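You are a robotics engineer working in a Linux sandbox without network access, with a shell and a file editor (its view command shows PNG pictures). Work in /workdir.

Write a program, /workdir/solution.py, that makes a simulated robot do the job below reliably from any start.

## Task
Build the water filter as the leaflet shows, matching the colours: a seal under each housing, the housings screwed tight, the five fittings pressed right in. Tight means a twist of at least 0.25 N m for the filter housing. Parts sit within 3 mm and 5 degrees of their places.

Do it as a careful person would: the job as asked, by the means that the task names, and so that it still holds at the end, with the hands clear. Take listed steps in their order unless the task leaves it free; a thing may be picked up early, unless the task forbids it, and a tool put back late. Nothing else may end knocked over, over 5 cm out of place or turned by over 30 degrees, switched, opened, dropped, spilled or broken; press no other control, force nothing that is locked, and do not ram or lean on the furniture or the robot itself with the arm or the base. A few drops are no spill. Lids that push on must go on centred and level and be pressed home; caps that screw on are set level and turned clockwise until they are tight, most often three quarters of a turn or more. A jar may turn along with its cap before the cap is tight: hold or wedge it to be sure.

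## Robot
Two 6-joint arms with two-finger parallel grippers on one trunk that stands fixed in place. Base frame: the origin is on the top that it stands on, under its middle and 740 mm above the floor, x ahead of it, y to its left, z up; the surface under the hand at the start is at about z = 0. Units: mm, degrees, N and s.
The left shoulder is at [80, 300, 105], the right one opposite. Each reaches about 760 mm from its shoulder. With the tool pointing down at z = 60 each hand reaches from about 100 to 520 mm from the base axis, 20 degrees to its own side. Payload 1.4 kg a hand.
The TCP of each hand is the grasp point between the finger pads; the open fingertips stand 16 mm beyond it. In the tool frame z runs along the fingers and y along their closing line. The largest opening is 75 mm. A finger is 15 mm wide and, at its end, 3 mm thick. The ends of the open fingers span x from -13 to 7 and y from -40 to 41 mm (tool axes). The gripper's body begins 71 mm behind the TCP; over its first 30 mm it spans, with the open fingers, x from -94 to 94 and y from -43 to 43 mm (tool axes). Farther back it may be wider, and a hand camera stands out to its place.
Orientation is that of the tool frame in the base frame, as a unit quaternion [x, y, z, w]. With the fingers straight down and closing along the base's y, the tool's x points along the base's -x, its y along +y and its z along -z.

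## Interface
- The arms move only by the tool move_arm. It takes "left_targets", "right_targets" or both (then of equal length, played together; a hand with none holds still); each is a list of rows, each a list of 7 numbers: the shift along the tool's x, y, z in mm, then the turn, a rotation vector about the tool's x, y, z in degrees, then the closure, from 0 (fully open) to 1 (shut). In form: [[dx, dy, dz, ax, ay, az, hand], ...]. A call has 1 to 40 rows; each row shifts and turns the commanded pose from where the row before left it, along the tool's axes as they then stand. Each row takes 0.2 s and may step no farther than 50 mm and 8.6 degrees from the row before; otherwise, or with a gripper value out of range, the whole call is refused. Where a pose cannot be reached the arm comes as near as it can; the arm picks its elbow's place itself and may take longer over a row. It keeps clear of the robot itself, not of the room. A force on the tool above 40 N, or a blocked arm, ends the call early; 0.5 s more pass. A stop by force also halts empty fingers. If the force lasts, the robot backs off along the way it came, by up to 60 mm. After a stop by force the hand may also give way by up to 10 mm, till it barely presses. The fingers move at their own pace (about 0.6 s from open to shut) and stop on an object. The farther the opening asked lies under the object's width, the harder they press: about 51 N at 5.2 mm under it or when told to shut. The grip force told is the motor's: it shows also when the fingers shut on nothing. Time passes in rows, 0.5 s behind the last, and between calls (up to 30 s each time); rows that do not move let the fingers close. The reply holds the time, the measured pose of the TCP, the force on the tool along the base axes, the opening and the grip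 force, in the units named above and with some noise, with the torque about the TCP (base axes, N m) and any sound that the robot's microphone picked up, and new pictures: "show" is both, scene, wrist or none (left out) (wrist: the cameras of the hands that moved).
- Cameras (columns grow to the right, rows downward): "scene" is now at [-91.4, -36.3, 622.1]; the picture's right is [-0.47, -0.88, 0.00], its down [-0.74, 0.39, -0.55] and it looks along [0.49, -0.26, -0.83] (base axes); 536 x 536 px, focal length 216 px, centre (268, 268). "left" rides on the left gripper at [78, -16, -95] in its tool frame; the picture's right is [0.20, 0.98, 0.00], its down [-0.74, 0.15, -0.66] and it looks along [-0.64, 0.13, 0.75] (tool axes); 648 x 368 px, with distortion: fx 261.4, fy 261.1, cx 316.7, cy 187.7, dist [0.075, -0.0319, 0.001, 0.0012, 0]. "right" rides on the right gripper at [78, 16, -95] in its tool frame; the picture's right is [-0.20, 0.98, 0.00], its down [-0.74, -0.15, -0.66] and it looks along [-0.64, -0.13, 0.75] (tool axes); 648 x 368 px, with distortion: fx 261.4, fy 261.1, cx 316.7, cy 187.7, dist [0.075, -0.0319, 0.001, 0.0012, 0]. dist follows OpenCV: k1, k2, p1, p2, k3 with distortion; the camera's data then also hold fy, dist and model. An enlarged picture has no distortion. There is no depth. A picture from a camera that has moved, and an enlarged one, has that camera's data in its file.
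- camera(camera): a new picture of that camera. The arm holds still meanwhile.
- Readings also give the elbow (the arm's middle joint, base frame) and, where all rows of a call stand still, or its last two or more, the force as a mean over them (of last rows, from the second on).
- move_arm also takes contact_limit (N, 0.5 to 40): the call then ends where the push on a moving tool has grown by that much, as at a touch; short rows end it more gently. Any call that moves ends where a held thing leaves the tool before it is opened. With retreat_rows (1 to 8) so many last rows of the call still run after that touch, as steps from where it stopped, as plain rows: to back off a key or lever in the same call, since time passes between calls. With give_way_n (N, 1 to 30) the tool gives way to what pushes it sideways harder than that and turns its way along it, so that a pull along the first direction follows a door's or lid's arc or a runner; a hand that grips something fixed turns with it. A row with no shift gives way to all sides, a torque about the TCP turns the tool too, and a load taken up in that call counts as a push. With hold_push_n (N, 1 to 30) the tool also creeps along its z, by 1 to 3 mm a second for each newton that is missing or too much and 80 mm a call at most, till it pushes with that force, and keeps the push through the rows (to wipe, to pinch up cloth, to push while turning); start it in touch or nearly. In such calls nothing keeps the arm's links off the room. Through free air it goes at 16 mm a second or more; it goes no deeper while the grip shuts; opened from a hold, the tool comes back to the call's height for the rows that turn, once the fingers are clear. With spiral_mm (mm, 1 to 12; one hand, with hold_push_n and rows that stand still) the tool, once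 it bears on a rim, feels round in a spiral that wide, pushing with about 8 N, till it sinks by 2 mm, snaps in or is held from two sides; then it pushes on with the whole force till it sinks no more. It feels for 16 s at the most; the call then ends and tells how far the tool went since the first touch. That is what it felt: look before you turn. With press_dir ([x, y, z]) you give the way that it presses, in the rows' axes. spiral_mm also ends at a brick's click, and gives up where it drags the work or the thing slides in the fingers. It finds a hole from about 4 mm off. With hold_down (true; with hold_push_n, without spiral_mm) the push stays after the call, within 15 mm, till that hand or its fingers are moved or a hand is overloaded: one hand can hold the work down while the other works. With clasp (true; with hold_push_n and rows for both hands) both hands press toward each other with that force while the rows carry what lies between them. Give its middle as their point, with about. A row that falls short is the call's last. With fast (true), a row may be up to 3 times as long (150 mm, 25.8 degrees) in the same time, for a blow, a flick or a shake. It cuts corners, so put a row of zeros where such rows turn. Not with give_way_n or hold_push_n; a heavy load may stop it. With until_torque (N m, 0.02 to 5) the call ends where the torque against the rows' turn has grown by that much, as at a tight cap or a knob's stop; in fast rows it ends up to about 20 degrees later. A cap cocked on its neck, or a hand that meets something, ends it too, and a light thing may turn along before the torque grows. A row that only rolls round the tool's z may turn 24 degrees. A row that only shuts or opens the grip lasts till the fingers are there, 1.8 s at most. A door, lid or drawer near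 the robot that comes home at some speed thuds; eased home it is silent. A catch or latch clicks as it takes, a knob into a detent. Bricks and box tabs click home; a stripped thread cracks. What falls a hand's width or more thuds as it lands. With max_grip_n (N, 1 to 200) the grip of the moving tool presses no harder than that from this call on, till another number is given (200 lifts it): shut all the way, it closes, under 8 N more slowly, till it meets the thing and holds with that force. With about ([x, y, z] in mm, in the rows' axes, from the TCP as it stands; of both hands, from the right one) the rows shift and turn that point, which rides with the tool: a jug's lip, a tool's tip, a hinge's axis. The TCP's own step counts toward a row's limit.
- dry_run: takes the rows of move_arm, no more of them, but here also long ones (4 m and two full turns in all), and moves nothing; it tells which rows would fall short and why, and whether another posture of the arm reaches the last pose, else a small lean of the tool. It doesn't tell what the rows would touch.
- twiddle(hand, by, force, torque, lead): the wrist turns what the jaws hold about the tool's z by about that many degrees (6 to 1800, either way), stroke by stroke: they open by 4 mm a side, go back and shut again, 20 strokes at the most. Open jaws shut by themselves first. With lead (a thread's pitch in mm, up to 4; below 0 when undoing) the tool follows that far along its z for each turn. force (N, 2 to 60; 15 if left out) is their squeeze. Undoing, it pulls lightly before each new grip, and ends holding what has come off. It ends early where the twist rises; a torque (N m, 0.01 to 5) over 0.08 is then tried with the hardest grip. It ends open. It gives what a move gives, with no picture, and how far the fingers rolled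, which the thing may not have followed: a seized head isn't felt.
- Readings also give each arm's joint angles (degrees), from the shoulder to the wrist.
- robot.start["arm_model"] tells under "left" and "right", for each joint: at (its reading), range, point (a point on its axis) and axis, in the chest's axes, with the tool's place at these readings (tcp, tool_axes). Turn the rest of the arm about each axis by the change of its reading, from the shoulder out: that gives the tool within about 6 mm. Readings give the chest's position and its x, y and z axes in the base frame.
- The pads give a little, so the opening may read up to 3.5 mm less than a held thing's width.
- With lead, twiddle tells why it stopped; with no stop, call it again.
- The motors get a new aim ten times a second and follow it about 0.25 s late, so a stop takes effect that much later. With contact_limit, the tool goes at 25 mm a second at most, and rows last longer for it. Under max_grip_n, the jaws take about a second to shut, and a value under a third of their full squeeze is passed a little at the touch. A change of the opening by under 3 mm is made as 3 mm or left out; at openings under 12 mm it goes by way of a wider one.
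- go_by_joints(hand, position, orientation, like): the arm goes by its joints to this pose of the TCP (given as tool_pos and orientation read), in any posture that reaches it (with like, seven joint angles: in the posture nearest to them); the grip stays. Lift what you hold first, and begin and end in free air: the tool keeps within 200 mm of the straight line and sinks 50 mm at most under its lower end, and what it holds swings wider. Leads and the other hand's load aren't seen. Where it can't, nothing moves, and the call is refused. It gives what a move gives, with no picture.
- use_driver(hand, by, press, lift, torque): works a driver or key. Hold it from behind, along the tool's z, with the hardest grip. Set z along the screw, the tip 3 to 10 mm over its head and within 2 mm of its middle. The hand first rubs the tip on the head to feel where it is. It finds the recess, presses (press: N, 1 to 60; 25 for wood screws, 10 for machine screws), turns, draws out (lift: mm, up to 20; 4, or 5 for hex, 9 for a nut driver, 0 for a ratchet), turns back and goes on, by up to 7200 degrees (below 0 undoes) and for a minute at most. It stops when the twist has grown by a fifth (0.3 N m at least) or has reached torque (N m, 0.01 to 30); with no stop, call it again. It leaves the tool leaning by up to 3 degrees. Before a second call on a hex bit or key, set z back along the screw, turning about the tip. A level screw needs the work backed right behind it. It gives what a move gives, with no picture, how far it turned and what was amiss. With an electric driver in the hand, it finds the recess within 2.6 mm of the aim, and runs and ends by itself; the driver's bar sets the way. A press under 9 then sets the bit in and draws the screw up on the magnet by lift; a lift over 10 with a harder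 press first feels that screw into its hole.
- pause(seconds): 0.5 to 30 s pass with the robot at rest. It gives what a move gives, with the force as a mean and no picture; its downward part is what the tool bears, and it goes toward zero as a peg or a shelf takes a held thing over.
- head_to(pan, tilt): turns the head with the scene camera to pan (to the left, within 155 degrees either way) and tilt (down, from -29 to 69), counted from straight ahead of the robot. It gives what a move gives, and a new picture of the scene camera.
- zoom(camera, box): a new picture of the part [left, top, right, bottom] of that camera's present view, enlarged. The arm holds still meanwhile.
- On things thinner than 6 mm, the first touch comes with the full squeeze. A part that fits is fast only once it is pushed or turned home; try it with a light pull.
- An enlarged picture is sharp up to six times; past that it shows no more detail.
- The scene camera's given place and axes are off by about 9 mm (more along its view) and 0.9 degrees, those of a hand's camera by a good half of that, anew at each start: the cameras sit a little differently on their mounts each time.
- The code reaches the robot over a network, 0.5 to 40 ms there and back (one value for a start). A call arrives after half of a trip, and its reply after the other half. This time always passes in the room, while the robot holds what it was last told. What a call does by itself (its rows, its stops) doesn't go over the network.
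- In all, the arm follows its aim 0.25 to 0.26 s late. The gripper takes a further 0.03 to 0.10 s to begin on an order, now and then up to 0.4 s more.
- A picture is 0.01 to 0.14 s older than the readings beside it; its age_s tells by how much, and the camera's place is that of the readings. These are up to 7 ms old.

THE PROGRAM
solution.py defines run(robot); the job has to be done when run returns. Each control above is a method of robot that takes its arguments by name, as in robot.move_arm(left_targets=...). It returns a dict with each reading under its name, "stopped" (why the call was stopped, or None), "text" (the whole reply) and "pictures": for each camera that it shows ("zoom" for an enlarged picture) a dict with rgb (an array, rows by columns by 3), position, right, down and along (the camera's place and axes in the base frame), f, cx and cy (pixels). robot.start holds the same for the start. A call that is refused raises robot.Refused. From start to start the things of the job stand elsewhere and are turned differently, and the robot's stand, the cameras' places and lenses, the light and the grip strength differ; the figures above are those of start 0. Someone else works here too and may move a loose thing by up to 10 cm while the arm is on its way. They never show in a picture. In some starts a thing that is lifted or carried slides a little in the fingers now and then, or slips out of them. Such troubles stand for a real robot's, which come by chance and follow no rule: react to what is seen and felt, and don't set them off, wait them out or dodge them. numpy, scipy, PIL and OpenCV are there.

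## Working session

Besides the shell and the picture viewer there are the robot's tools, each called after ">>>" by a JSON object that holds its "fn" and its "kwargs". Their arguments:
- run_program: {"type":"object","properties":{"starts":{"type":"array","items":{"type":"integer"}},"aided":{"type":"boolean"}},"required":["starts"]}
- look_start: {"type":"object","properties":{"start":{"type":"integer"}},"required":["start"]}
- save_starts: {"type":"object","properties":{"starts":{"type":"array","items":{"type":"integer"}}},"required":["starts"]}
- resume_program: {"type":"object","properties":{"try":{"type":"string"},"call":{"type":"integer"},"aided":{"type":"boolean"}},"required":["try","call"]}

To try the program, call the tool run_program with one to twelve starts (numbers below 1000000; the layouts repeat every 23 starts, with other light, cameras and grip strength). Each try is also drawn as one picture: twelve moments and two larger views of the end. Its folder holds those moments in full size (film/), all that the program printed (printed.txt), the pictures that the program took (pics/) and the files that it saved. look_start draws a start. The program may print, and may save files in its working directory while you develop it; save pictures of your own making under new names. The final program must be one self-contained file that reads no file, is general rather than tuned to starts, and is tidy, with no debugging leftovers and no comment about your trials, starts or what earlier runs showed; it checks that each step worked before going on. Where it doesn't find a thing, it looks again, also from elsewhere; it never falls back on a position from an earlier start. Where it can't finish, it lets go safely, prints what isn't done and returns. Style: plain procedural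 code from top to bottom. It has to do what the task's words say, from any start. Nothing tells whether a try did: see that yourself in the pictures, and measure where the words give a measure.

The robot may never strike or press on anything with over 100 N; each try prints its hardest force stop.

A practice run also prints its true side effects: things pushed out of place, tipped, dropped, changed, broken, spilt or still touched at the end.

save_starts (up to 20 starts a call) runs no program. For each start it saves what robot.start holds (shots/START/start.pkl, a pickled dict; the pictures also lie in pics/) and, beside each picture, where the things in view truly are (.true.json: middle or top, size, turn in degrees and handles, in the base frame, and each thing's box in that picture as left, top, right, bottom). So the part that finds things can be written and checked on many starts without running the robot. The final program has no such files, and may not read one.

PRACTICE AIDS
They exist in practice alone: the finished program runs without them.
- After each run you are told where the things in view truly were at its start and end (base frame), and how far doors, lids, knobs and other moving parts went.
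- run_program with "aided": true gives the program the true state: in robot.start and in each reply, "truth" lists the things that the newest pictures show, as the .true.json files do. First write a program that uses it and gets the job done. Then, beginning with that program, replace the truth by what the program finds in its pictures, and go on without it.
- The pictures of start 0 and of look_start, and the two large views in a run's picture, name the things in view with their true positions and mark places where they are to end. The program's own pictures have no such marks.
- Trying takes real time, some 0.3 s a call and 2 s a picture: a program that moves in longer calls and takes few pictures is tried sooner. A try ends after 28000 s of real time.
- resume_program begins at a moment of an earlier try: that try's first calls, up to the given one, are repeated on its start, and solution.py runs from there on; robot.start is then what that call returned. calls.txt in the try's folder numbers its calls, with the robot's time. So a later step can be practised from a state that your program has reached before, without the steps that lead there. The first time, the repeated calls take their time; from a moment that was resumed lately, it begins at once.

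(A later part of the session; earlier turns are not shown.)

```bash
cd /workdir && cat src/j_search.py src/d_body.py
```

```text
# ---------------------------------------------------------------- finding things again

def squared(grasp, T):
    """The pose in the hand nearest to T that the flat pads leave to a thing that is gripped across its axis."""
    T = twist([0, 0, 0, *np.cross(T[:3, 2], unit(T[:3, 2] * [1, 0, 1]))]) @ T
    return shift(0, inv(grasp.tool)[1, 3] - T[1, 3], 0) @ T


def sight_held(hand, p):
    """Finds the held thing in its hand's picture, where it may have slid, and tells whether it is still there."""
    arm = now.arms[hand]
    kind, view, down = arm.held.kind, inv(arm.eye), -arm.tool[2, :3] * [1, 0, 1]
    m, small, loose = SHAPES[kind], kind in SOCKETS and kind != 'spout', kind == 'seal' or arm.grasp.odd
    spread = ((3, 3, 2, 8, 8, 8) if loose else (2, 1, 2, 1.5, 1.5, 2) if small
              else (5, .7, 5, 1, 8, 1) if kind == 'spout' else (3, 1, 3, 2, 6, 2))

    def fit(guess, handicap):
        prior = belief(guess, inv(guess)[:3, 3], spread, m['round'] or kind == 'spout')
        T, score, _ = track(m, view @ guess, p, [6, 4, 2.5, 1.5, 1, .6][small:5 + (kind == 'spout')], prior)
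        return score - handicap, T

    def jogged(T):
        return twist(RNG.normal(0, [1.5, 0, 2, 0, 4 * DEG, 0])) @ T @ turn(2, RNG.normal(0, 5 * DEG))

    was = arm.in_hand if loose else squared(arm.grasp, arm.in_hand)
    fits = [fit(was, 0)]
    if fits[0][0] < (.36 if small else .55):
        fits += [fit(shift(*slide * down) @ turn(1, tilt * DEG) @ was @ turn(2, swing * DEG), .2 if small else .08)
                 for slide in (-7, 0, 7, 14, 21) for tilt in (-12, 0, 12) for swing in ((-15, 0, 15) if kind == 'spout' else (0,))]
    for _ in range(12 * (kind == 'spout')):
        fits.append(fit(jogged(squared(arm.grasp, arm.eye @ best_first(fits)[0][1])), .015))
    score, T = best_first(fits)[0]
    print('  held', len(now.log), f'{score:.2f}', untwist(arm.eye @ T @ inv(arm.in_hand))[:3], f'{angle_between((arm.eye @ T)[:3, 2], arm.in_hand[:3, 2]) / DEG:.1f}', arm.opening)  #dbg
    now.notes.append(('fit', len(now.log), kind, T, score))  #dbg
    if arm.opening > 3 and score > .28:
        arm.in_hand = arm.eye @ T
    return arm.opening > (3 if score > .28 else max(3, .7 * arm.width))


def move_base(T):
    for thing in now.things:
        if thing.seat:
            thing.pose = T @ inv(now.base) @ thing.pose
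    now.base = T


def forget(thing, spot):
    now.things = [it for it in now.things if it is not thing]
    now.hints.append((thing.kind, spot, 110))
    now.stale = True


def review(p, but=None):
    """Notices tall loose things that are no longer where they were."""
    for thing in things_of('housing', *NECKS):
        if thing is not but and not thing.seat and thing.pose is not None:
            shown, share = agreement(p, thing.kind, thing.pose)
            print('  review', len(now.log), thing.kind, middle(thing), f'{shown:.2f} {share:.2f}') if shown > .6 and share < .45 else 0  #dbg
            if shown > .6 and share < .2:
                forget(thing, middle(thing))


def observe(hand, but=None):
    """A hand picture with all that is known entered in it, but for one thing; 'base' is the base's pose as it shows it."""
    arm, p = now.arms[hand], look(hand)
    if arm.held:
        p['held'] = sight_held(hand, p)
        account_for(p, arm.held.kind, arm.tool @ arm.in_hand)
    for thing in now.things:
        if thing is not but and thing.pose is not None:
            account_for(p, thing.kind, thing.pose)
    T, score, info = sight_base(p, 1)
    p['base'], p['base seen'] = p['pose'] @ T if score > .35 else now.base, score > .35
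    moved = untwist(inv(now.base) @ p['base'])
    doubt = np.diag(np.linalg.inv(info[np.ix_([0, 1, 5], [0, 1, 5])] + 1e-6 * np.eye(3))) ** .5 / [.5, .5, .25 * DEG]
    trusty = score > .5 and doubt.max() < 1 and size(arm.force) < 7 and size(p['base'][:3, 3] - p['pose'][:3, 3]) < 330
    if trusty and (size(moved[:2]) > 4 or abs(moved[5]) > 1.5 * DEG):
        print('  BASE MOVED', len(now.log), f'{score:.2f}', moved * [1, 1, 1, 57, 57, 57])  #dbg
        move_base(levelled(p['base']))
    p['base shown'] = agreement(p, 'base', now.base)[0]
    account_for(p, 'base', p['base'])
    p['base score'] = score  #dbg
    review(p, but)
    return p


def rested(m, T):
    """The pose T, tilted into a way of resting on the table if it is nearly in one."""
    ups = m['rests'][:, 2, :3]
    if m['round']:
        ups = np.c_[size(ups[:, :2])[:, None] * unit(T[2, :2]), ups[:, 2]]
    up, centre = T[:3, :3] @ ups[(ups @ T[2, :3]).argmax()], apply(T, m['centre'])
    near = up[2] > np.cos((5 if m['round'] else 11) * DEG)
    return shift(*centre) @ twist([0, 0, 0, *np.cross(up, UP) * near]) @ shift(*-centre) @ T


def refit(p, thing, T):
    """Fits a thing again from the pose T, also nearer and farther, as the hand may be lower or higher than it is thought to be.

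    Gives a score in which the colours count too, the pose as it is seen, and how far that lies above where the thing rests.
    """
    kind, m, points = thing.kind, SHAPES[thing.kind], apply(T, SHAPES[thing.kind]['fine'])
    floor = max(points[:, 2].min(), 0) * (gaps(points, np.zeros(len(points)), obstacles('right', [thing])).min() < 5)
    T = settle(kind, T, p, [10, 6, 4], (20, 20, 1.5, 2, 2, 90))[1]
    ray, tilt = apply(T, m['centre']) - p['pose'][:3, 3], 8 if abs(m['rests'][:, 2, 2] - T[2, 2]).min() > .03 else 2
    fits = [settle(kind, shift(*ray * rise / min(ray[2], -60)) @ T, p, [4, 2.5, 1.5, 1], (20, 20, 2.5, tilt, tilt, 90))
            for rise in (0, -12, -6, 6)[:1 if kind == 'spout' else 4]]
    score, T = best_first([(score - .004 * abs(S - T)[2, 3], S) for score, S in fits])[0]
    score += .3 * (agreement(p, kind, T)[1] - .5) + dial_bonus(p, kind, T)
    score -= np.clip(1.5 * (.97 - coverage(p, kind, T)), 0, .2) if kind == 'bung' else 0
    T = T if floor > 3 else rested(m, T)
    error = apply(T, m['fine'])[:, 2].min() - floor
    return score - (max(abs(error) - 3, 0) / 20) ** 2, T, error


def either_way(thing):
    """The ways in which a thing can rest where it is, pointing as it does or the opposite way."""
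    m, yaw = SHAPES[thing.kind], np.arctan2(thing.pose[1, 2], thing.pose[0, 2])
    floor = max(apply(thing.pose, m['corners'])[:, 2].min(), 0)
    poses = [turn(2, yaw + more) @ raised(rest, floor) for more in (0, np.pi) for rest in m['rests']]
    return [shift(*(apply(thing.pose, m['anchor']) - apply(T, m['anchor'])) * [1, 1, 0]) @ T for T in poses]


def resight(p, thing, enough):
    """Finds a loose thing again in a picture, where it was or near there; tells whether it did so with enough of a score."""
    kind = thing.kind
    score, T, error = refit(p, thing, thing.pose)
    score -= .2 * (kind == 'spout')
    for fits in candidates(kind, p, middle(thing), 130):
        near = [S for other, S in best_first(fits) if other > max(.25, score - .4) and plausible(kind, S, thing)
                and (score < .4 and kind not in missing() or size(apply(S, SHAPES[kind]['centre']) - middle(thing)) < 40)]
        for other, S, height in (refit(p, thing, S) for S in near[:3] + (either_way(thing) if kind == 'bung' else [])):
            if other - .05 > score:
                score, T, error = other - .05, S, height
        if score > SURE + .1:
            break
    now.notes.append(('fit', len(now.log), kind, inv(p['pose']) @ T, score))  #dbg
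    print('  seen', len(now.log), kind, f'{score:.2f} {agreement(p, kind, T)[1]:.2f}', apply(T, SHAPES[kind]['centre']), apply(T, SHAPES[kind]['centre']) - middle(thing), T[:3, 2], f'{error:.1f}')  #dbg
    if score > enough:
        along = T[:3, 2] @ thing.pose[:3, 2]
        thing.pose, thing.error = raised(T @ END_FOR_END if kind == 'housing' and along < 0 else T, -error), error
        if kind == 'housing':
            thing.doubtful = thing.doubtful or abs(along) < .8
            check_ends(dict(p, pose=raised(p['pose'], -error)), thing)
    return score > enough


def tells_turn(thing, cameras):
    """Whether cameras at these poses show a seated thing whole, and from where its turn can be told, if that matters."""
    m, local = SHAPES[thing.kind], inv(cameras) @ thing.pose
    x, y, z = np.moveaxis(local[..., :3, :3] @ m['dots'].T + local[..., :3, 3:], -2, 0)
    framed = ((abs(x) < 1.1 * z) & (y > -.66 * z) & (y < .3 * z))[..., m['dots'][:, 2] > 24].all(-1)
    return framed & (abs(unit(inv(local)[..., :3, 3] - m['dots'].max(0) * UP)[..., 0]) < .75) | m['round'] | (not thing.seat)


def stand_off(hand, thing):
    """Brings a hand's camera to where it sees a thing well, this hand's if it can; gives that hand."""
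    near, spot = 120 + SHAPES[thing.kind]['reach'] / 2, apply(thing.pose, SHAPES[thing.kind]['dots'].mean(0))
    for far, steep in ((near + 110, 55), (near + 200, 75)):
        for viewer in sorted(hands(), key=lambda other: other != hand):
            choice = viewpoints(viewer, spot, near, far, steep * DEG, 25)
            choice = choice[tells_turn(thing, forward(viewer, choice) @ now.arms[viewer].eye)]
            if len(choice) and attempt(travel, viewer, choice[abs(size((choice - now.arms[viewer].q) * SWEEP) - 160).argmin()]):
                return viewer
    return hand


def relocate(hand, thing):
    """Finds a loose thing again from here or else from nearby, or gives it up for lost; tells whether it was found."""
    if resight(observe(hand, thing), thing, CLEAR - .12 * (thing.kind == 'spout')):
        return True
    if resight(observe(stand_off(hand, thing), thing), thing, .42):
        return True
    forget(thing, middle(thing))
    return False


def look_into(thing):
    """Looks at one end of a housing, to tell its mouth from its bottom."""
    options = [(abs(unit((forward(hand, q) @ now.arms[hand].eye)[:3, 3] - middle(thing)) @ thing.pose[:3, 2]), hand, q)
               for hand in hands() for q in viewpoints(hand, middle(thing), 190, 300, 60 * DEG, 45)]
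    for _, hand, q in sorted(options, key=lambda option: -option[0] - RNG.uniform(0, .1))[:3]:
        if thing.doubtful and attempt(travel, hand, q) and not relocate(hand, thing):
            break
    thing.doubtful = False


def overview(p):
    """Enters the robot and all that is known into a scene picture."""
    p['pose'] = now.scene['pose']
    mask_robot(p)
    account_for(p, 'base', now.base)
    for thing in now.things:
        account_for(p, thing.kind, thing.pose)
    return p


def rescan():
    """Parks the arms and goes over the table again with the scene camera."""
    for hand in SIDE:
        park(hand)
    find_things(overview(mosaic()), now.base[:3, 3], 520)
    now.stale = False


def in_sight(camera, spots, tops):
    """How well a hand's camera at this pose shows each of the spots, given the heights of what stands on the table."""
    x, y, z = apply(inv(camera), spots).T
    shown = (abs(x) < z) & (y > -.6 * z) & (y < .25 * z)
    for height in (20, 28, 45, 70, 100, 135):
        point = spots + (camera[:3, 3] - spots) * (height - spots[:, 2:]) / (camera[2, 3] - spots[:, 2:])
        i, j = np.clip((point - CELLS[0, 0])[:, :2] / CELL + .5, 0, np.array(tops.shape) - 1).astype(int).T
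        shown &= tops[i, j] < height
    return shown * np.clip((480 - size(spots - camera[:3, 3])) / 240, 0, 1)


def search(views):
    """Looks for the missing things with the hands' cameras, where they are likeliest to be."""
    tops, solids = np.zeros(CELLS.shape[:2]), obstacles('right')
    for height in (4, 20, 28, 45, 70, 100, 135):
        tops[np.min([distance(solid, CELLS + [0, 0, height]) for solid in solids], 0) < 0] = height
    x, y = CELLS[..., 0], CELLS[..., 1]
    spaced = (x % 20 == 0) & (y % 20 == 0) & (x > 20) & (y > now.wall) & (y < 300) & (now.fields[0][2] > 0) & (tops < 40)
    spots = CELLS[spaced] + (tops[spaced, None] + 8) * UP
    usual, left = (.06 + now.unseen[spaced] + (now.fields[1][2][spaced] < 9)) * (tops[spaced] == 0) + .02, np.ones(len(spots))
    for _ in range(views):
        if not missing():
            break
        hope = left * (usual + sum(np.exp(-(size(spots - spot) / radius) ** 2) * 3000 / radius ** 1.7
                                   for kind, spot, radius in now.hints if kind in missing()))
        options = [(hand, q, in_sight(forward(hand, q) @ now.arms[hand].eye, spots, tops))
                   for spot in RNG.choice(spots, 5, p=hope / hope.sum()) for hand in hands()
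                   for q in viewpoints(hand, spot, 170, 340, 55 * DEG, 45)[:25]]
        if options:
            hand, q, shown = max(options, key=lambda option: option[2] @ hope)
            left *= 1 - .85 * shown
            print('  search', len(now.log), hand, missing(), (shown * hope) @ spots / (shown @ hope), f'{shown @ hope:.0f} of {hope.sum():.0f}')  #dbg
            if attempt(travel, hand, q):
                find_things(observe(hand), forward(hand, q)[:3, 3], 420)
    now.hints = [hint for hint in now.hints if hint[0] in missing()]
    map_room(now.scene)


# ---------------------------------------------------------------- the robot's body and what it must keep off

# The finger along the tool's z: where its sloping edge lies and how thick it is.
FINGER_Z = np.array([-62, -50, -40, -20, 0, 16.])
FINGER_BACK = np.array([-94, -92, -62, -38, -20, -7.5])
FINGER_THICK = np.array([27, 27, 22, 14, 8, 3.])


def finger_balls():
    balls = []
    for z in (14.5, 10, 4, -3, -11, -20, -31, -43, -53):
        r, back = np.interp(z, FINGER_Z, FINGER_THICK) / 2, np.interp(z, FINGER_Z, FINGER_BACK)
        count = int(np.ceil((7 - back - 2 * r) / max(1.7 * r, 6))) + 1
        balls += [(x, r, z, r) for x in np.linspace(back + r, 7 - r, count)]
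    return np.array(balls)


FINGER = finger_balls()
BETWEEN = FINGER[(FINGER[:, 2] < -15) & (FINGER[:, 0] < -20)][::2] * [1, 0, 1, 1]  # where the fingers must not catch anything else
PALM = np.array([(x, y, -73, 13) for x in (-83, -57, -30, -4) for y in (-32, 0, 32)]
                + [(-44, 0, z, 32) for z in (-105, -135, -166)]
                + [(-75, 0, -92, 19), (10, 5, -103, 8), (35, 9, -101, 8), (58, 13, -99, 8), (83, 17, -99, 18)])
ARM = ([(1, (0, 0, 0), 45)] + [(1, (0, 0, z), 39) for z in (55, 105, 155, 205)] + [(1, (0, 0, 264), 52), (2, (35, 0, 45), 52)]
       + [(2, (x, 0, 60), 35) for x in (95, 145, 195)] + [(2, (245, 0, 60), 44), (3, (35, 0, 45), 36), (3, (74, 0, 60), 42)])
FIXTURES = [can(30, 0, 450, turn(1, -17 * DEG)), can(56, 0, 14), can(42, 0, 50)] + [
    solid for y in (-300, 300) for solid in (box((24, y - 100, 0), (96, y + 100, 8)), can(44, 0, 70, shift(60, y, 0)))]
# The hand and the fixtures as the robot reckons them when it keeps them apart by itself: balls, and rods with their radii.
GUARD = np.array([(x, side * y, z, r) for side in (1, -1) for x, y, z, r in (
    (-4, 40, 10, 13), (-2, 46, -41, 19), (-78, 49, -62, 23), (-72, 10, -87, 31), (-6, 56, -66, 15))]
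    + [(-44, 0, -110, 35), (-42, 0, -172, 35), (85, 19, -110, 20)])
RODS = [(can(0, 0, 450, turn(1, -17 * DEG)), 42), (can(0, 0, 0), 65)] + [
    rod for y in (-300, 300) for rod in ((box((60, y - 73, 26), (60, y + 73, 26)), 41), (can(0, 0, 113, shift(60, y, 0)), 48))]


def hand_balls(hand, opening):
    """Balls (x, y, z, radius) that fill the hand, in the tool's frame; the fingers come first."""
    finger = FINGER + [0, opening / 2, 0, 0]
    return np.r_[finger, finger * [1, -1, 1, 1], PALM * [1, SIDE[hand], 1, 1]]


def body_balls(hand, q, balls):
    """Centres and radii of the given balls on the tool and of the arm's balls, for a stack of postures."""
    F = frames(hand, q)
    arm = np.stack([F[link][..., :3, :] @ (*centre, 1) for link, centre, _ in ARM], -2)
    tool = balls[:, :3] @ np.swapaxes(F[6][..., :3, :3], -1, -2) + F[6][..., None, :3, 3]
    return np.concatenate([tool, arm], -2), np.r_[balls[:, 3], [r for _, _, r in ARM]]


def hand_faces(opening):
    """The hand as its own camera sees it, a little oversize, in the tool's frame."""
    faces = [block((-94, -50, -84), (11, 50, -61), 'black')[0]]
    for side in (1, -1):
        rings = np.array([[(9, -.8, z), (9, t + 2.5, z), (x - 2, t + 2.5, z), (x - 2, -.8, z), (9, -.8, z)]
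                          for z, x, t in zip(FINGER_Z + [0, 0, 0, 0, 0, 3], FINGER_BACK, FINGER_THICK)])
        rings = np.r_[rings, 0 * rings[:1] + rings[-1].mean(0)] + [0, opening / 2, 0]
        faces.append(quads(rings * [1, side, 1], 'black')[0][:, ::side])
    return np.concatenate(faces)


def distance(solid, points):
    T, half = solid
    local = (points - T[:3, 3]) @ T[:3, :3]
    if len(half) == 1:
        return size(local) - half[0]
    if len(half) == 2:
        local = np.stack([size(local[..., :2]), local[..., 2]], -1)
    over = abs(local) - half
    return size(np.maximum(over, 0)) + np.minimum(over.max(-1), 0)


def solids_of(kind, T):
    return [(T @ S, half) for S, half in SHAPES[kind]['solids']]


def cover(p, centres, radii, mask):
    """Marks in mask where balls lie in the picture."""
    ring = np.array([(np.cos(a), np.sin(a)) for a in np.arange(12) * np.pi / 6])
    for centre, r in zip(apply(inv(p['pose']), centres), radii):
        if centre[2] > r + 20:
            across = unit(np.cross(centre, (0, 1, 0)))
            rim = centre + 1.04 * r * ring @ np.array([across, np.cross(unit(centre), across)])
            cv2.fillConvexPoly(mask, np.clip(pixel(p, rim), -9000, 9000).astype(np.int32), 1)


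def cover_solids(p, solids, margin, mask):
    a = np.arange(16) * np.pi / 8
    for T, half in solids:
        h = half + margin
        foot = h[0] * np.c_[np.cos(a), np.sin(a)] if len(h) == 2 else h[:2] * [(1, 1), (1, -1), (-1, 1), (-1, -1)]
        corners = apply(inv(p['pose']) @ T, [(x, y, z) for x, y in foot for z in (-h[-1], h[-1])])
        if corners[:, 2].min() > 20:
            cv2.fillConvexPoly(mask, cv2.convexHull(np.clip(pixel(p, corners), -9000, 9000).astype(np.int32)), 1)
```

```bash
cd /workdir && cat src/g_survey.py src/e_paths.py
```

```text
# ---------------------------------------------------------------- surveying the table

WANTED = {'rack': 1, 'board': 1, 'seal': 3, 'yellow': 1, 'orange': 1, 'housing': 3, 'black': 1,
          'knob': 1, 'bung': 1, 'elbow': 1, 'gauge': 1, 'spout': 1}
SURE, CLEAR = .52, .58  # the scores at which a thing counts as found, and as found again
END_FOR_END = shift(0, 0, 106) @ turn(0, np.pi)
DECK_FACES = block((-135, -68, 0), (135, 68, DECK - 1), 'white')[0]


def things_of(*kinds):
    return [thing for thing in now.things if thing.kind in kinds]


def missing():
    return [kind for kind, count in WANTED.items() if len(things_of(kind)) < count]


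def middle(thing):
    return apply(thing.pose, SHAPES[thing.kind]['centre'])


def account_for(p, kind, T):
    """Enters a thing into a picture, as something that is explained and that hides what lies behind it."""
    faces = apply(inv(p['pose']) @ T, SHAPES[kind]['faces'])
    p['screens'].append(screen(p, faces))
    if kind == 'base':
        p['screens'].append(screen(p, apply(inv(p['pose']) @ T, DECK_FACES)))
    if kind not in ('rack', 'board'):
        for uv in pixel(p, faces[faces[..., 2].min(1) > 15]):
            cv2.fillConvexPoly(p['known'], np.round(uv).astype(np.int32), 1)


def mask_robot(p):
    """Marks where the robot is in a scene picture, and its black and white parts as explained."""
    for hand, arm in now.arms.items():
        centres, radii = body_balls(hand, arm.q, hand_balls(hand, 75))
        cover(p, centres, radii + 3, p['shadow'])
    cover_solids(p, FIXTURES, 3, p['shadow'])
    p['known'] |= p['shadow'] * np.isin(p['label'], (COLOURS.index('black'), COLOURS.index('white')))


def cell_at(point):
    return tuple(np.clip((point - CELLS[0, 0])[:2] // CELL, 0, np.array(CELLS.shape[:2]) - 1).astype(int))


def plausible(kind, T, but=None):
    """Whether a thing can lie like this: in the room, on something and inside nothing."""
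    dots, centre = apply(T, SHAPES[kind]['dots']), apply(T, SHAPES[kind]['centre'])
    others = [thing for thing in now.things if thing is not but and thing.pose is not None]
    solids = FIXTURES + solids_of('base', now.base) + [solid for it in others for solid in solids_of(it.kind, it.pose)]
    gap = np.min([distance(solid, dots) for solid in solids], 0)
    return (0 < centre[0] < 720 and now.wall < centre[1] < 420 and all(field[cell_at(centre)] > 0 for _, _, field in now.fields[:1])
            and np.median(gap) > 0 and min(dots[:, 2].min(), gap.min()) < 6 and (kind != 'board' or (gap < -2).mean() < .05)
            and all(size(centre - middle(it)) > 45 for it in others if it.kind == kind))


def propped(kind, T):
    """Whether a thing at this pose has something to lean on, and is not sunk in the base."""
    others = [thing for thing in now.things if thing.pose is not None and (thing.seat or thing.kind != kind)]
    base, points = solids_of('base', now.base), apply(T, SHAPES[kind]['fine'])
    solids = FIXTURES + base + [solid for it in others for solid in solids_of(it.kind, it.pose)]
    return gaps(points, np.zeros(len(points)), solids).min() < 10 and min(distance(solid, points).min() for solid in base) > -5


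def coverage(p, kind, T):
    """Which share a thing at this pose covers of the patches of its colour that it touches."""
    inside, faces = np.zeros_like(p['label']), apply(inv(p['pose']) @ T, SHAPES[kind]['faces'])
    for uv in pixel(p, faces[~hidden(p, faces.mean(1), p['screens'])]):
        cv2.fillConvexPoly(inside, np.round(uv).astype(np.int32), 1)
    _, groups = cv2.connectedComponents(np.uint8((p['label'] == SHAPES[kind]['keys'][0]) > p['known']))
    touched = np.isin(groups, groups[inside > 0]) & (groups > 0)
    return cv2.dilate(inside, disc(2))[touched].sum() / max(touched.sum(), 1)


def grounded(kind, T, p, floor):
    """Fits a leaning thing again, from where along the line of sight it would touch the floor; a glimpse counts for less."""
    ray = apply(T, SHAPES[kind]['centre']) - p['pose'][:3, 3]
    T = shift(*ray * (floor - apply(T, SHAPES[kind]['corners'])[:, 2].min()) / min(ray[2], -20)) @ T
    score, T = settle(kind, T, p, [4, 2.5, 1.5, 1], (50, 50, 3, 10, 10, 90))
    return score * min(agreement(p, kind, T)[0] / .5, 1) * (coverage(p, kind, T) if kind == 'seal' else 1), T


def dial_bonus(p, kind, T):
    """What the face of a gauge at this pose adds to its score; its thin, dark rim hardly shows."""
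    return kind == 'gauge' and .4 * max(unit(apply(inv(T), p['pose'][:3, 3]))[2], 0) * (agreement(p, kind, T)[1] - .5)


def hung_seals(p, neck):
    """Fits of a seal that hangs askew on the neck at this pose, with their scores."""
    guesses = neck @ turn(2, np.arange(0, 360, 45) * DEG) @ shift(3, 0, DECK + 11) @ turn(1, 18 * DEG)
    fits = [settle('seal', T, p, [6, 4, 2.5, 1.5, 1], (5, 5, 3, 8, 8, 90)) for T in guesses]
    return [(score * min(agreement(p, 'seal', T)[0] / .5, 1), T) for score, T in fits if T[2, 2] < np.cos(11 * DEG)]


def candidates(kind, p, near, within):
    """Likely poses of a thing with their scores: for one height of what it lies on after the other, and then leaning."""
    m, tries = SHAPES[kind], 7 + 5 * WANTED[kind]
    if kind == 'spout':
        for rack in things_of('rack'):
            score, T = settle('rack', rack.pose, dict(p, screens=p['screens'][:1]), [10, 6, 4, 2, 1], (20, 20, 2, .5, .5, 9))
            hole = (T if score > .4 else rack.pose) @ shift(*RACK_HOLES[0][:2], 8)
            fits = [settle(kind, hole @ turn(2, yaw * DEG) @ turn(0, 3 * DEG), p, [6, 4, 2.5, 1.5], (.5, .5, .3, .5, .5, 8))
                    for yaw in range(0, 360, 15)]
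            yield [(1.1 * score, T) for score, T in fits]
        near, within = next(((spot, 250) for what, spot, radius in now.hints[::-1] if what == kind and radius > 50), (near, 0))
    for floor in {'seal': (16, 0, DECK), 'rack': (0,), 'board': (0,)}.get(kind, (0, 27)):
        found = detect(kind, p, near, within, raised(m['rests'], floor), tries, (1, 1) if floor < 20 else (5, 5))
        found += [settle(kind, T @ turn(2, np.pi), p, [5, 3, 2]) for _, T in found[:kind == 'rack']]
        for seat in now.seats:
            if kind == seat.kind == 'seal' and floor == DECK:
                found += hung_seals(p, now.base @ NECKS[seat.colour])
        yield [(score + dial_bonus(p, kind, T), T) for score, T in found]
    for floor in (0, DECK) if m['grips'] and now.seats else ():
        found = detect(kind, p, near, within, raised(m['leans'], floor), tries, (6, 15))
        found = [grounded(kind, T, p, floor) for score, T in found if score > .25]
        yield [(score - .04, T) for score, T in found if propped(kind, T)]


def check_ends(p, thing):
    """Turns a housing's pose end for end if the picture shows that its mouth was taken for its bottom; the bottom is plain."""
    camera = apply(inv(thing.pose), p['pose'][:3, 3])
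    spots = np.mgrid[-21:22, -21:22, :1].reshape(3, -1).T
    spots = spots[size(spots) < 21] + 106 * UP * (camera[2] > 53)
    points = apply(inv(p['pose']) @ thing.pose, spots)
    uv = pixel(p, points)
    shown = in_view(p, uv) & ~hidden(p, points, p['screens']) & (labels(p, uv[None], 'shadow')[0] == 0)
    if shown.mean() > .6 and abs(camera[2] - 53) - 53 > .35 * size(points[0]):
        u, v = np.round(uv[shown]).astype(int).T
        shades, ramp = np.log(p['image'][v, u] + 4), np.c_[spots[shown, :2], np.ones(len(u))]
        rough = np.sqrt((size(shades - ramp @ np.linalg.lstsq(ramp, shades, rcond=None)[0]) ** 2).mean())
        print('  ends', len(now.log), f'{rough:.2f}', 'bottom' if camera[2] > 53 else 'mouth', middle(thing))  #dbg
        if not .14 < rough < .26:
            thing.doubtful = False
            if (rough < .2) != (camera[2] > 53):
                thing.pose = thing.pose @ END_FOR_END


def add_thing(p, kind, T):
    """Notes a thing that the picture shows; one that has dropped into a free seat is left there to be checked."""
    thing = SimpleNamespace(kind=kind, pose=T, seat=None, doubtful=kind == 'housing', error=0, relays=0, trouble=dict.fromkeys(SIDE, 0))
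    now.things.append(thing)
    if kind == 'housing':
        check_ends(p, thing)
    account_for(p, kind, T)
    for seat in now.seats:
        off = inv(now.base @ seat.pose) @ thing.pose
        if seat.kind == kind and not seat.thing and size(off[:3, 3] * [1, 1, .4]) < 7 and off[2, 2] > .95:
            thing.seat, thing.doubtful, seat.thing, seat.hand = seat, False, thing, hands()[0]


def find_things(p, near, within):
    """Adds the missing things that the picture shows, and notes where it shows something like them.

    The longer a lost thing is sought, the less is asked of a sighting; more is asked where there was clutter from the start.
    """
    for kind in missing():
        for fits in candidates(kind, p, near, within):
            for score, T in best_first(fits):
                if kind in missing() and score > .3 and plausible(kind, T):
                    centre = apply(T, SHAPES[kind]['centre'])
                    cluttered = bool(now.seats) and now.fields[1][2][cell_at(centre)] < 9
                    if score > SURE + .2 * cluttered - .04 * min(len(now.failures), 4) * (kind != 'spout'):
                        print('  found', len(now.log), kind, f'{score:.2f}', centre, T[:3, 2])  #dbg
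                        add_thing(p, kind, T)
                    else:
                        now.hints.append((kind, centre, 25))
            if kind not in missing():
                break


def disc(radius):
    return cv2.getStructuringElement(cv2.MORPH_ELLIPSE, (2 * radius + 1, 2 * radius + 1))


def map_room(p):
    """Maps the wall on the right, the leaflets and the low clutter, and notes what the robot hides."""
    def seen_at(mask, z):
        uv = pixel(p, apply(inv(p['pose']), CELLS + [0, 0, z]))
        return labels(dict(mask=mask.astype(np.uint8)), uv, 'mask')

    def field(cells):
        return cv2.distanceTransform(1 - cells.astype(np.uint8), cv2.DIST_L2, 5).clip(0, 999) * CELL

    explained = p['shadow']
    cover_solids(p, solids_of('base', now.base), 9, explained)
    for thing in now.things:
        if not thing.seat:
            cover_solids(p, solids_of(thing.kind, thing.pose), 14 if thing.kind in SOCKETS else 9, explained)
    table = np.isin(p['label'], (COLOURS.index('table'), COLOURS.index('clear')))
    white = cv2.morphologyEx(seen_at((p['label'] == COLOURS.index('white')) > explained, 0), cv2.MORPH_OPEN, disc(1))
    _, groups, stats, _ = cv2.connectedComponentsWithStats(cv2.morphologyEx(white, cv2.MORPH_CLOSE, disc(2)))
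    tall = (groups > 0) & (stats[groups, 4] * CELL ** 2 > 3e4) & (CELLS[..., 0] > 150)
    free = cv2.morphologyEx(seen_at(table, 0), cv2.MORPH_OPEN, disc(2))
    _, groups, stats, _ = cv2.connectedComponentsWithStats(free)
    rows = ((groups > 0) & (stats[groups, 4] * CELL ** 2 > 1e4))[(CELLS[:, 0, 0] > 150) & (CELLS[:, 0, 0] < 650)]
    now.wall = np.quantile(CELLS[0, rows.argmax(1), 1], .25)
    sheets = cv2.morphologyEx(np.uint8(tall & (CELLS[..., 1] > now.wall + 40)), cv2.MORPH_CLOSE, disc(10))
    count, groups = cv2.connectedComponents(sheets)
    tall = CELLS[..., 0] > 740
    for i, j in (np.nonzero(groups == k) for k in range(1, count)):
        tall[i.min():, max(j[(i + .7 * j).argmin()] - 1, 0):j[(i - .7 * j).argmin()] + 2] = True
    other = ~table > explained
    low = seen_at(other, 0) & (field(tall | sheets) > 12) & (CELLS[..., 1] > now.wall + 20) & (CELLS[..., 0] > 100)
    low = cv2.morphologyEx(np.uint8(low), cv2.MORPH_OPEN, disc(1))
    other = cv2.morphologyEx(np.uint8(~table), cv2.MORPH_CLOSE, disc(int(p['f'] / 90)))
    now.fields = [(450, .6, field(tall))]
    for top in (25, 50, 85):
        now.fields.append((top, 0, field(low)))
        low = low & seen_at(other, top) & seen_at(other, top - 12)
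    now.unseen = seen_at(explained, 10)


def mosaic():
    """The table as the scene camera sees it, put together from pictures enlarged four times."""
    raw = order('camera', camera='scene')['pictures']['scene']
    whole, side = picture(raw, 'scene'), len(raw['rgb'])
    corners = [(20, 330, 0), (20, -680, 0), (680, 420, 0), (680, -680, 0), (560, 0, 130), (300, 420, 0)]
    uv = pixel(whole, apply(inv(whole['pose']), corners))
    counts = np.minimum(np.ceil(np.ptp(uv, axis=0) / (side // 4) - .15), 4).astype(int)
    left, top = np.clip((uv.min(0) + uv.max(0) - counts * (side // 4)) / 2, 0, side - counts * (side // 4)).astype(int).tolist()
    rgb = np.zeros((counts[1] * side, counts[0] * side, 3), np.uint8)
    for i, j in np.ndindex(*counts):
        u, v = left + i * (side // 4), top + j * (side // 4)
        tile = order('zoom', camera='scene', box=[u, v, u + side // 4, v + side // 4])['pictures']['zoom']['rgb']
        gain = raw['rgb'][v:v + side // 4, u:u + side // 4].mean((0, 1)) / tile.mean((0, 1))
        rgb[j * side:(j + 1) * side, i * side:(i + 1) * side] = np.clip(cv2.resize(tile, (side, side)) * gain, 0, 255)
    return picture(dict(raw, rgb=rgb, f=raw['f'] * 4, cx=(raw['cx'] - left) * 4, cy=(raw['cy'] - top) * 4), 'scene')


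def survey():
    """Raises the arms out of the view, finds the base and the things round it and maps the room."""
    for hand in SIDE:
        resync(hand)
        drive(hand, [PARK])
    for pan, tilt in ((-15, 56), (-30, 50), (0, 62)):
        order('head_to', pan=pan, tilt=tilt)
        scene = mosaic()
        found = detect('base', scene, np.array([280, -150]), 500, SHAPES['base']['rests'], play=(6, 6))
        if found and found[0][0] > SURE:
            now.base = levelled(found[0][1])
            scene['pose'] = now.base @ inv(found[0][1]) @ scene['pose']
            mask_robot(scene)
            account_for(scene, 'base', now.base)
            find_things(scene, now.base[:3, 3], 520)
            map_room(scene)
            now.scene = scene
            return
    require(False, 'the filter base is not to be seen')


# ---------------------------------------------------------------- keeping clear

CELL = 4.
CELLS = np.stack(np.meshgrid(np.arange(-100, 800, CELL), np.arange(-900, 800, CELL), 0, indexing='ij'), -1)[:, :, 0]
SWEEP = np.array([400, 400, 350, 250, 200, 130])  # how far the hand goes for each radian of a joint
ROOMY = 26
# Ever less choosy ways: the clearance, how fast it is gained from the ends, the length of a leg and how far the legs stray.
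WAYS = [((25, 25, 115), (.12, .12, .35), 9000, .3), ((20, 20, 80), (.08, .08, .25), 300, .4), ((18, 18, 50), (.06, .06, .15), 200, .5),
        ((8, 10, 20), (.02, .02, .05), 100, .6), ((8, 10, 20), (.02, .02, .05), 50, 1), ((3, 4, 10), (0, 0, .01), 50, .6)]


def other_hand(hand):
    return 'left' if hand == 'right' else 'right'


def obstacles(hand, but=()):
    """The solids that this arm must keep off: the fixtures, the things on the table and the other, parked arm."""
    other = other_hand(hand)
    centres, radii = body_balls(other, PARK, np.r_[hand_balls(other, 75)[-len(PALM):], [(-15, 0, -25, 55)]])
    return (FIXTURES + solids_of('base', now.base) + [(shift(*c), np.array([r])) for c, r in zip(centres, radii)]
            + [solid for thing in now.things if thing.pose is not None and not any(thing is it for it in but)
               for solid in solids_of(thing.kind, thing.pose)])


def gaps(centres, radii, solids):
    """The gap from each ball to the room and the solids; gaps over ROOMY are not told apart."""
    points, r = centres.reshape(-1, 3), np.resize(radii, centres.shape[:-1]).ravel()
    x, y, z = points.T.copy()
    gap = np.minimum(y - now.wall - np.clip((150 - x) / 10, 0, 25), ROOMY + r)
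    for top, lean, field in now.fields:
        i = np.clip((x - lean * z - CELLS[0, 0, 0]) / CELL + .5, 0, field.shape[0] - 1).astype(int)
        j = np.clip((y - CELLS[0, 0, 1]) / CELL + .5, 0, field.shape[1] - 1).astype(int)
        gap = np.minimum(gap, np.sqrt(field[i, j] ** 2 + np.maximum(z - top, 0) ** 2))
    gap -= r
    low, high = (points - r[:, None]).min(0) - ROOMY, (points + r[:, None]).max(0) + ROOMY
    for T, half in solids:
        extent = abs(T[:3, :3]) @ half[[0, -2 % len(half), -1]]
        if (T[:3, 3] + extent > low).all() and (T[:3, 3] - extent < high).all():
            near = np.nonzero(abs(z - T[2, 3]) - r < extent[2] + ROOMY)[0]
            for k, along in enumerate((x, y)):
                near = near[abs(along[near] - T[k, 3]) - r[near] < extent[k] + ROOMY]
            gap[near] = np.minimum(gap[near], distance((T, half), points[near]) - r[near])
    return gap.reshape(centres.shape[:-1])


def leeway(hand, q):
    """How far postures are from those that the robot refuses because it would meet itself."""
    centres, radii = body_balls(hand, q - now.arms[hand].model[:6], GUARD * [1, SIDE[hand], 1, 1])
    own, upper = slice(len(GUARD)), slice(len(GUARD), len(GUARD) + 5)
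    apart = size(centres[..., own, None, :] - centres[..., None, upper, :]) - radii[own, None] - radii[upper]
    gap = np.min([distance(rod, centres) - radius for rod, radius in RODS], 0) - radii
    return np.minimum(apart.min((-1, -2)), np.delete(gap, upper, -1).min(-1))


def clearance(hand, q, balls, solids):
    """Three columns, for each posture: the gap at the fingertips, the gap elsewhere and the height above the table."""
    centres, radii = body_balls(hand, q, balls)
    keep = np.r_[:len(balls), len(balls) + 2:len(radii)]
    gap, tips = gaps(centres[:, keep], radii[keep], solids), np.r_[balls[:, 2] > -25, np.zeros(len(ARM) - 2, bool)]
    return np.c_[gap[:, tips].min(1), np.minimum(gap[:, ~tips].min(1), 1.5 * leeway(hand, q) - 2), (centres[..., 2] - radii)[:, keep].min(1)]


def between(a, b, step):
    return a + (b - a) * np.linspace(0, 1, 2 + int(size((b - a) * SWEEP) / step))[1:, None]


def way_out(hand, q, balls, solids):
    """Short steps that lead from the posture q back and up, out of a narrow place."""
    path, gap = [q], clearance(hand, q[None], balls, solids)[0, :2].min()
    while gap < ROOMY - 1 and len(path) < 9:
        here = forward(hand, path[-1])
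        poses = raised(here, RNG.uniform(0, 9, 80)) @ twist(RNG.normal([0, 0, -5, 0, 0, 0], [4, 3, 5, .015, .04, .015], (80, 6)))
        steps, room = inverse(hand, poses)
        found = clearance(hand, steps, balls, solids).min(1)
        gain = found + (poses[:, :3, 3] - here[:3, 3]) @ (UP - here[:3, 2]) / 8 + np.minimum(room, 8 * DEG) / DEG
        gain[(room < DEG) | (found < gap - 1)] = -np.inf
        if np.isinf(gain.max()):
            break
        path.append(steps[gain.argmax()])
        gap = found[gain.argmax()]
    return path


def route(hand, start, goal, balls, solids):
    """Postures that lead from start to goal, high and well clear except near the two ends; None if there is no way."""
    leaving, arriving = way_out(hand, start, balls, solids), way_out(hand, goal, balls, solids)
    ends = start, goal = np.array([leaving[-1], arriving[-1]])
    at_ends = clearance(hand, ends, balls, solids)
    for wanted, slope, stride, scatter in WAYS:
        def free(q):
            away = size((q[:, None] - ends) * SWEEP)[..., None]
            need = np.minimum(wanted, (at_ends - 2 + away * slope).min(1))
            reachable = inverse(hand, forward(hand, q))
            return ((clearance(hand, q, balls, solids) >= need).all(1) & (size(reachable[0] - q) < .01)
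                    & (reachable[1] > np.minimum(3 * DEG, away.min((1, 2)) / 2000)))

        share, lift, stray = RNG.random((3, int(900 * scatter), 1))
        nodes = start + np.clip(2.2 * share - .6, 0, 1) * (goal - start)
        nodes += lift * ((PARK - nodes) * [0, 1, 1, 1, .6, 0] + RNG.normal(0, scatter, nodes.shape) * stray)
        nodes = np.r_[ends, nodes[free(nodes)][:300]]
        lengths, checked = size((nodes[:, None] - nodes) * SWEEP), set()
        lengths += lengths ** 2 / stride + 25
        doubt = np.maximum(150 - clearance(hand, nodes, balls, solids)[:, 2], 0) / 2
        for _ in range(100):
            cost, before = dijkstra(lengths + doubt, indices=1, return_predecessors=True)
            if np.isinf(cost[0]):
                break
            chain = [0]
            while chain[-1] != 1:
                chain.append(before[chain[-1]])
            for a, b in zip(chain, chain[1:]):
                if (a, b) not in checked and not free(between(nodes[a], nodes[b], 14)).all():
                    lengths[a, b] = lengths[b, a] = np.inf
                    doubt[[a, b]] += 80
                    break
                checked.add((a, b))
            else:
                return np.array(leaving[1:] + list(nodes[chain[1:-1]]) + arriving[::-1])
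    return None


def viewpoints(hand, spot, near, far, steep, gap):
    """Postures from which the hand's camera sees a spot from above, between two distances, with a gap all round."""
    count = 6000
    around, tilt = RNG.uniform(0, 2 * np.pi, count), np.arccos(RNG.uniform(np.cos(steep), 1, count))
    camera = (shift(*spot) @ turn(2, around) @ turn(1, np.pi - tilt) @ shift(0, 0, -RNG.uniform(near, far, count))
              @ turn(2, RNG.uniform(0, 2 * np.pi, count)) @ turn(0, RNG.uniform(-.25, -.08, count)))
    q, room = inverse(hand, camera @ inv(now.arms[hand].eye))
    q = q[room > 8 * DEG][:400]
    if len(q):
        balls = carried(hand) + [0, 0, 0, max(gap - 20, 0)]
        q = q[clearance(hand, q, balls, obstacles(hand)).min(1) > min(gap, 20)]
    if len(q):
        rays = (forward(hand, q) @ now.arms[hand].eye)[:, None, :3, 3] - spot
        sights = spot + unit(rays) * np.arange(45, near, 15)[:, None]
        solids = [solid for solid in obstacles(hand) if distance(solid, np.array(spot)) > 0]
        q = q[gaps(sights, np.full(sights.shape[1], 8.), solids).min(1) > 0]
    return q
```

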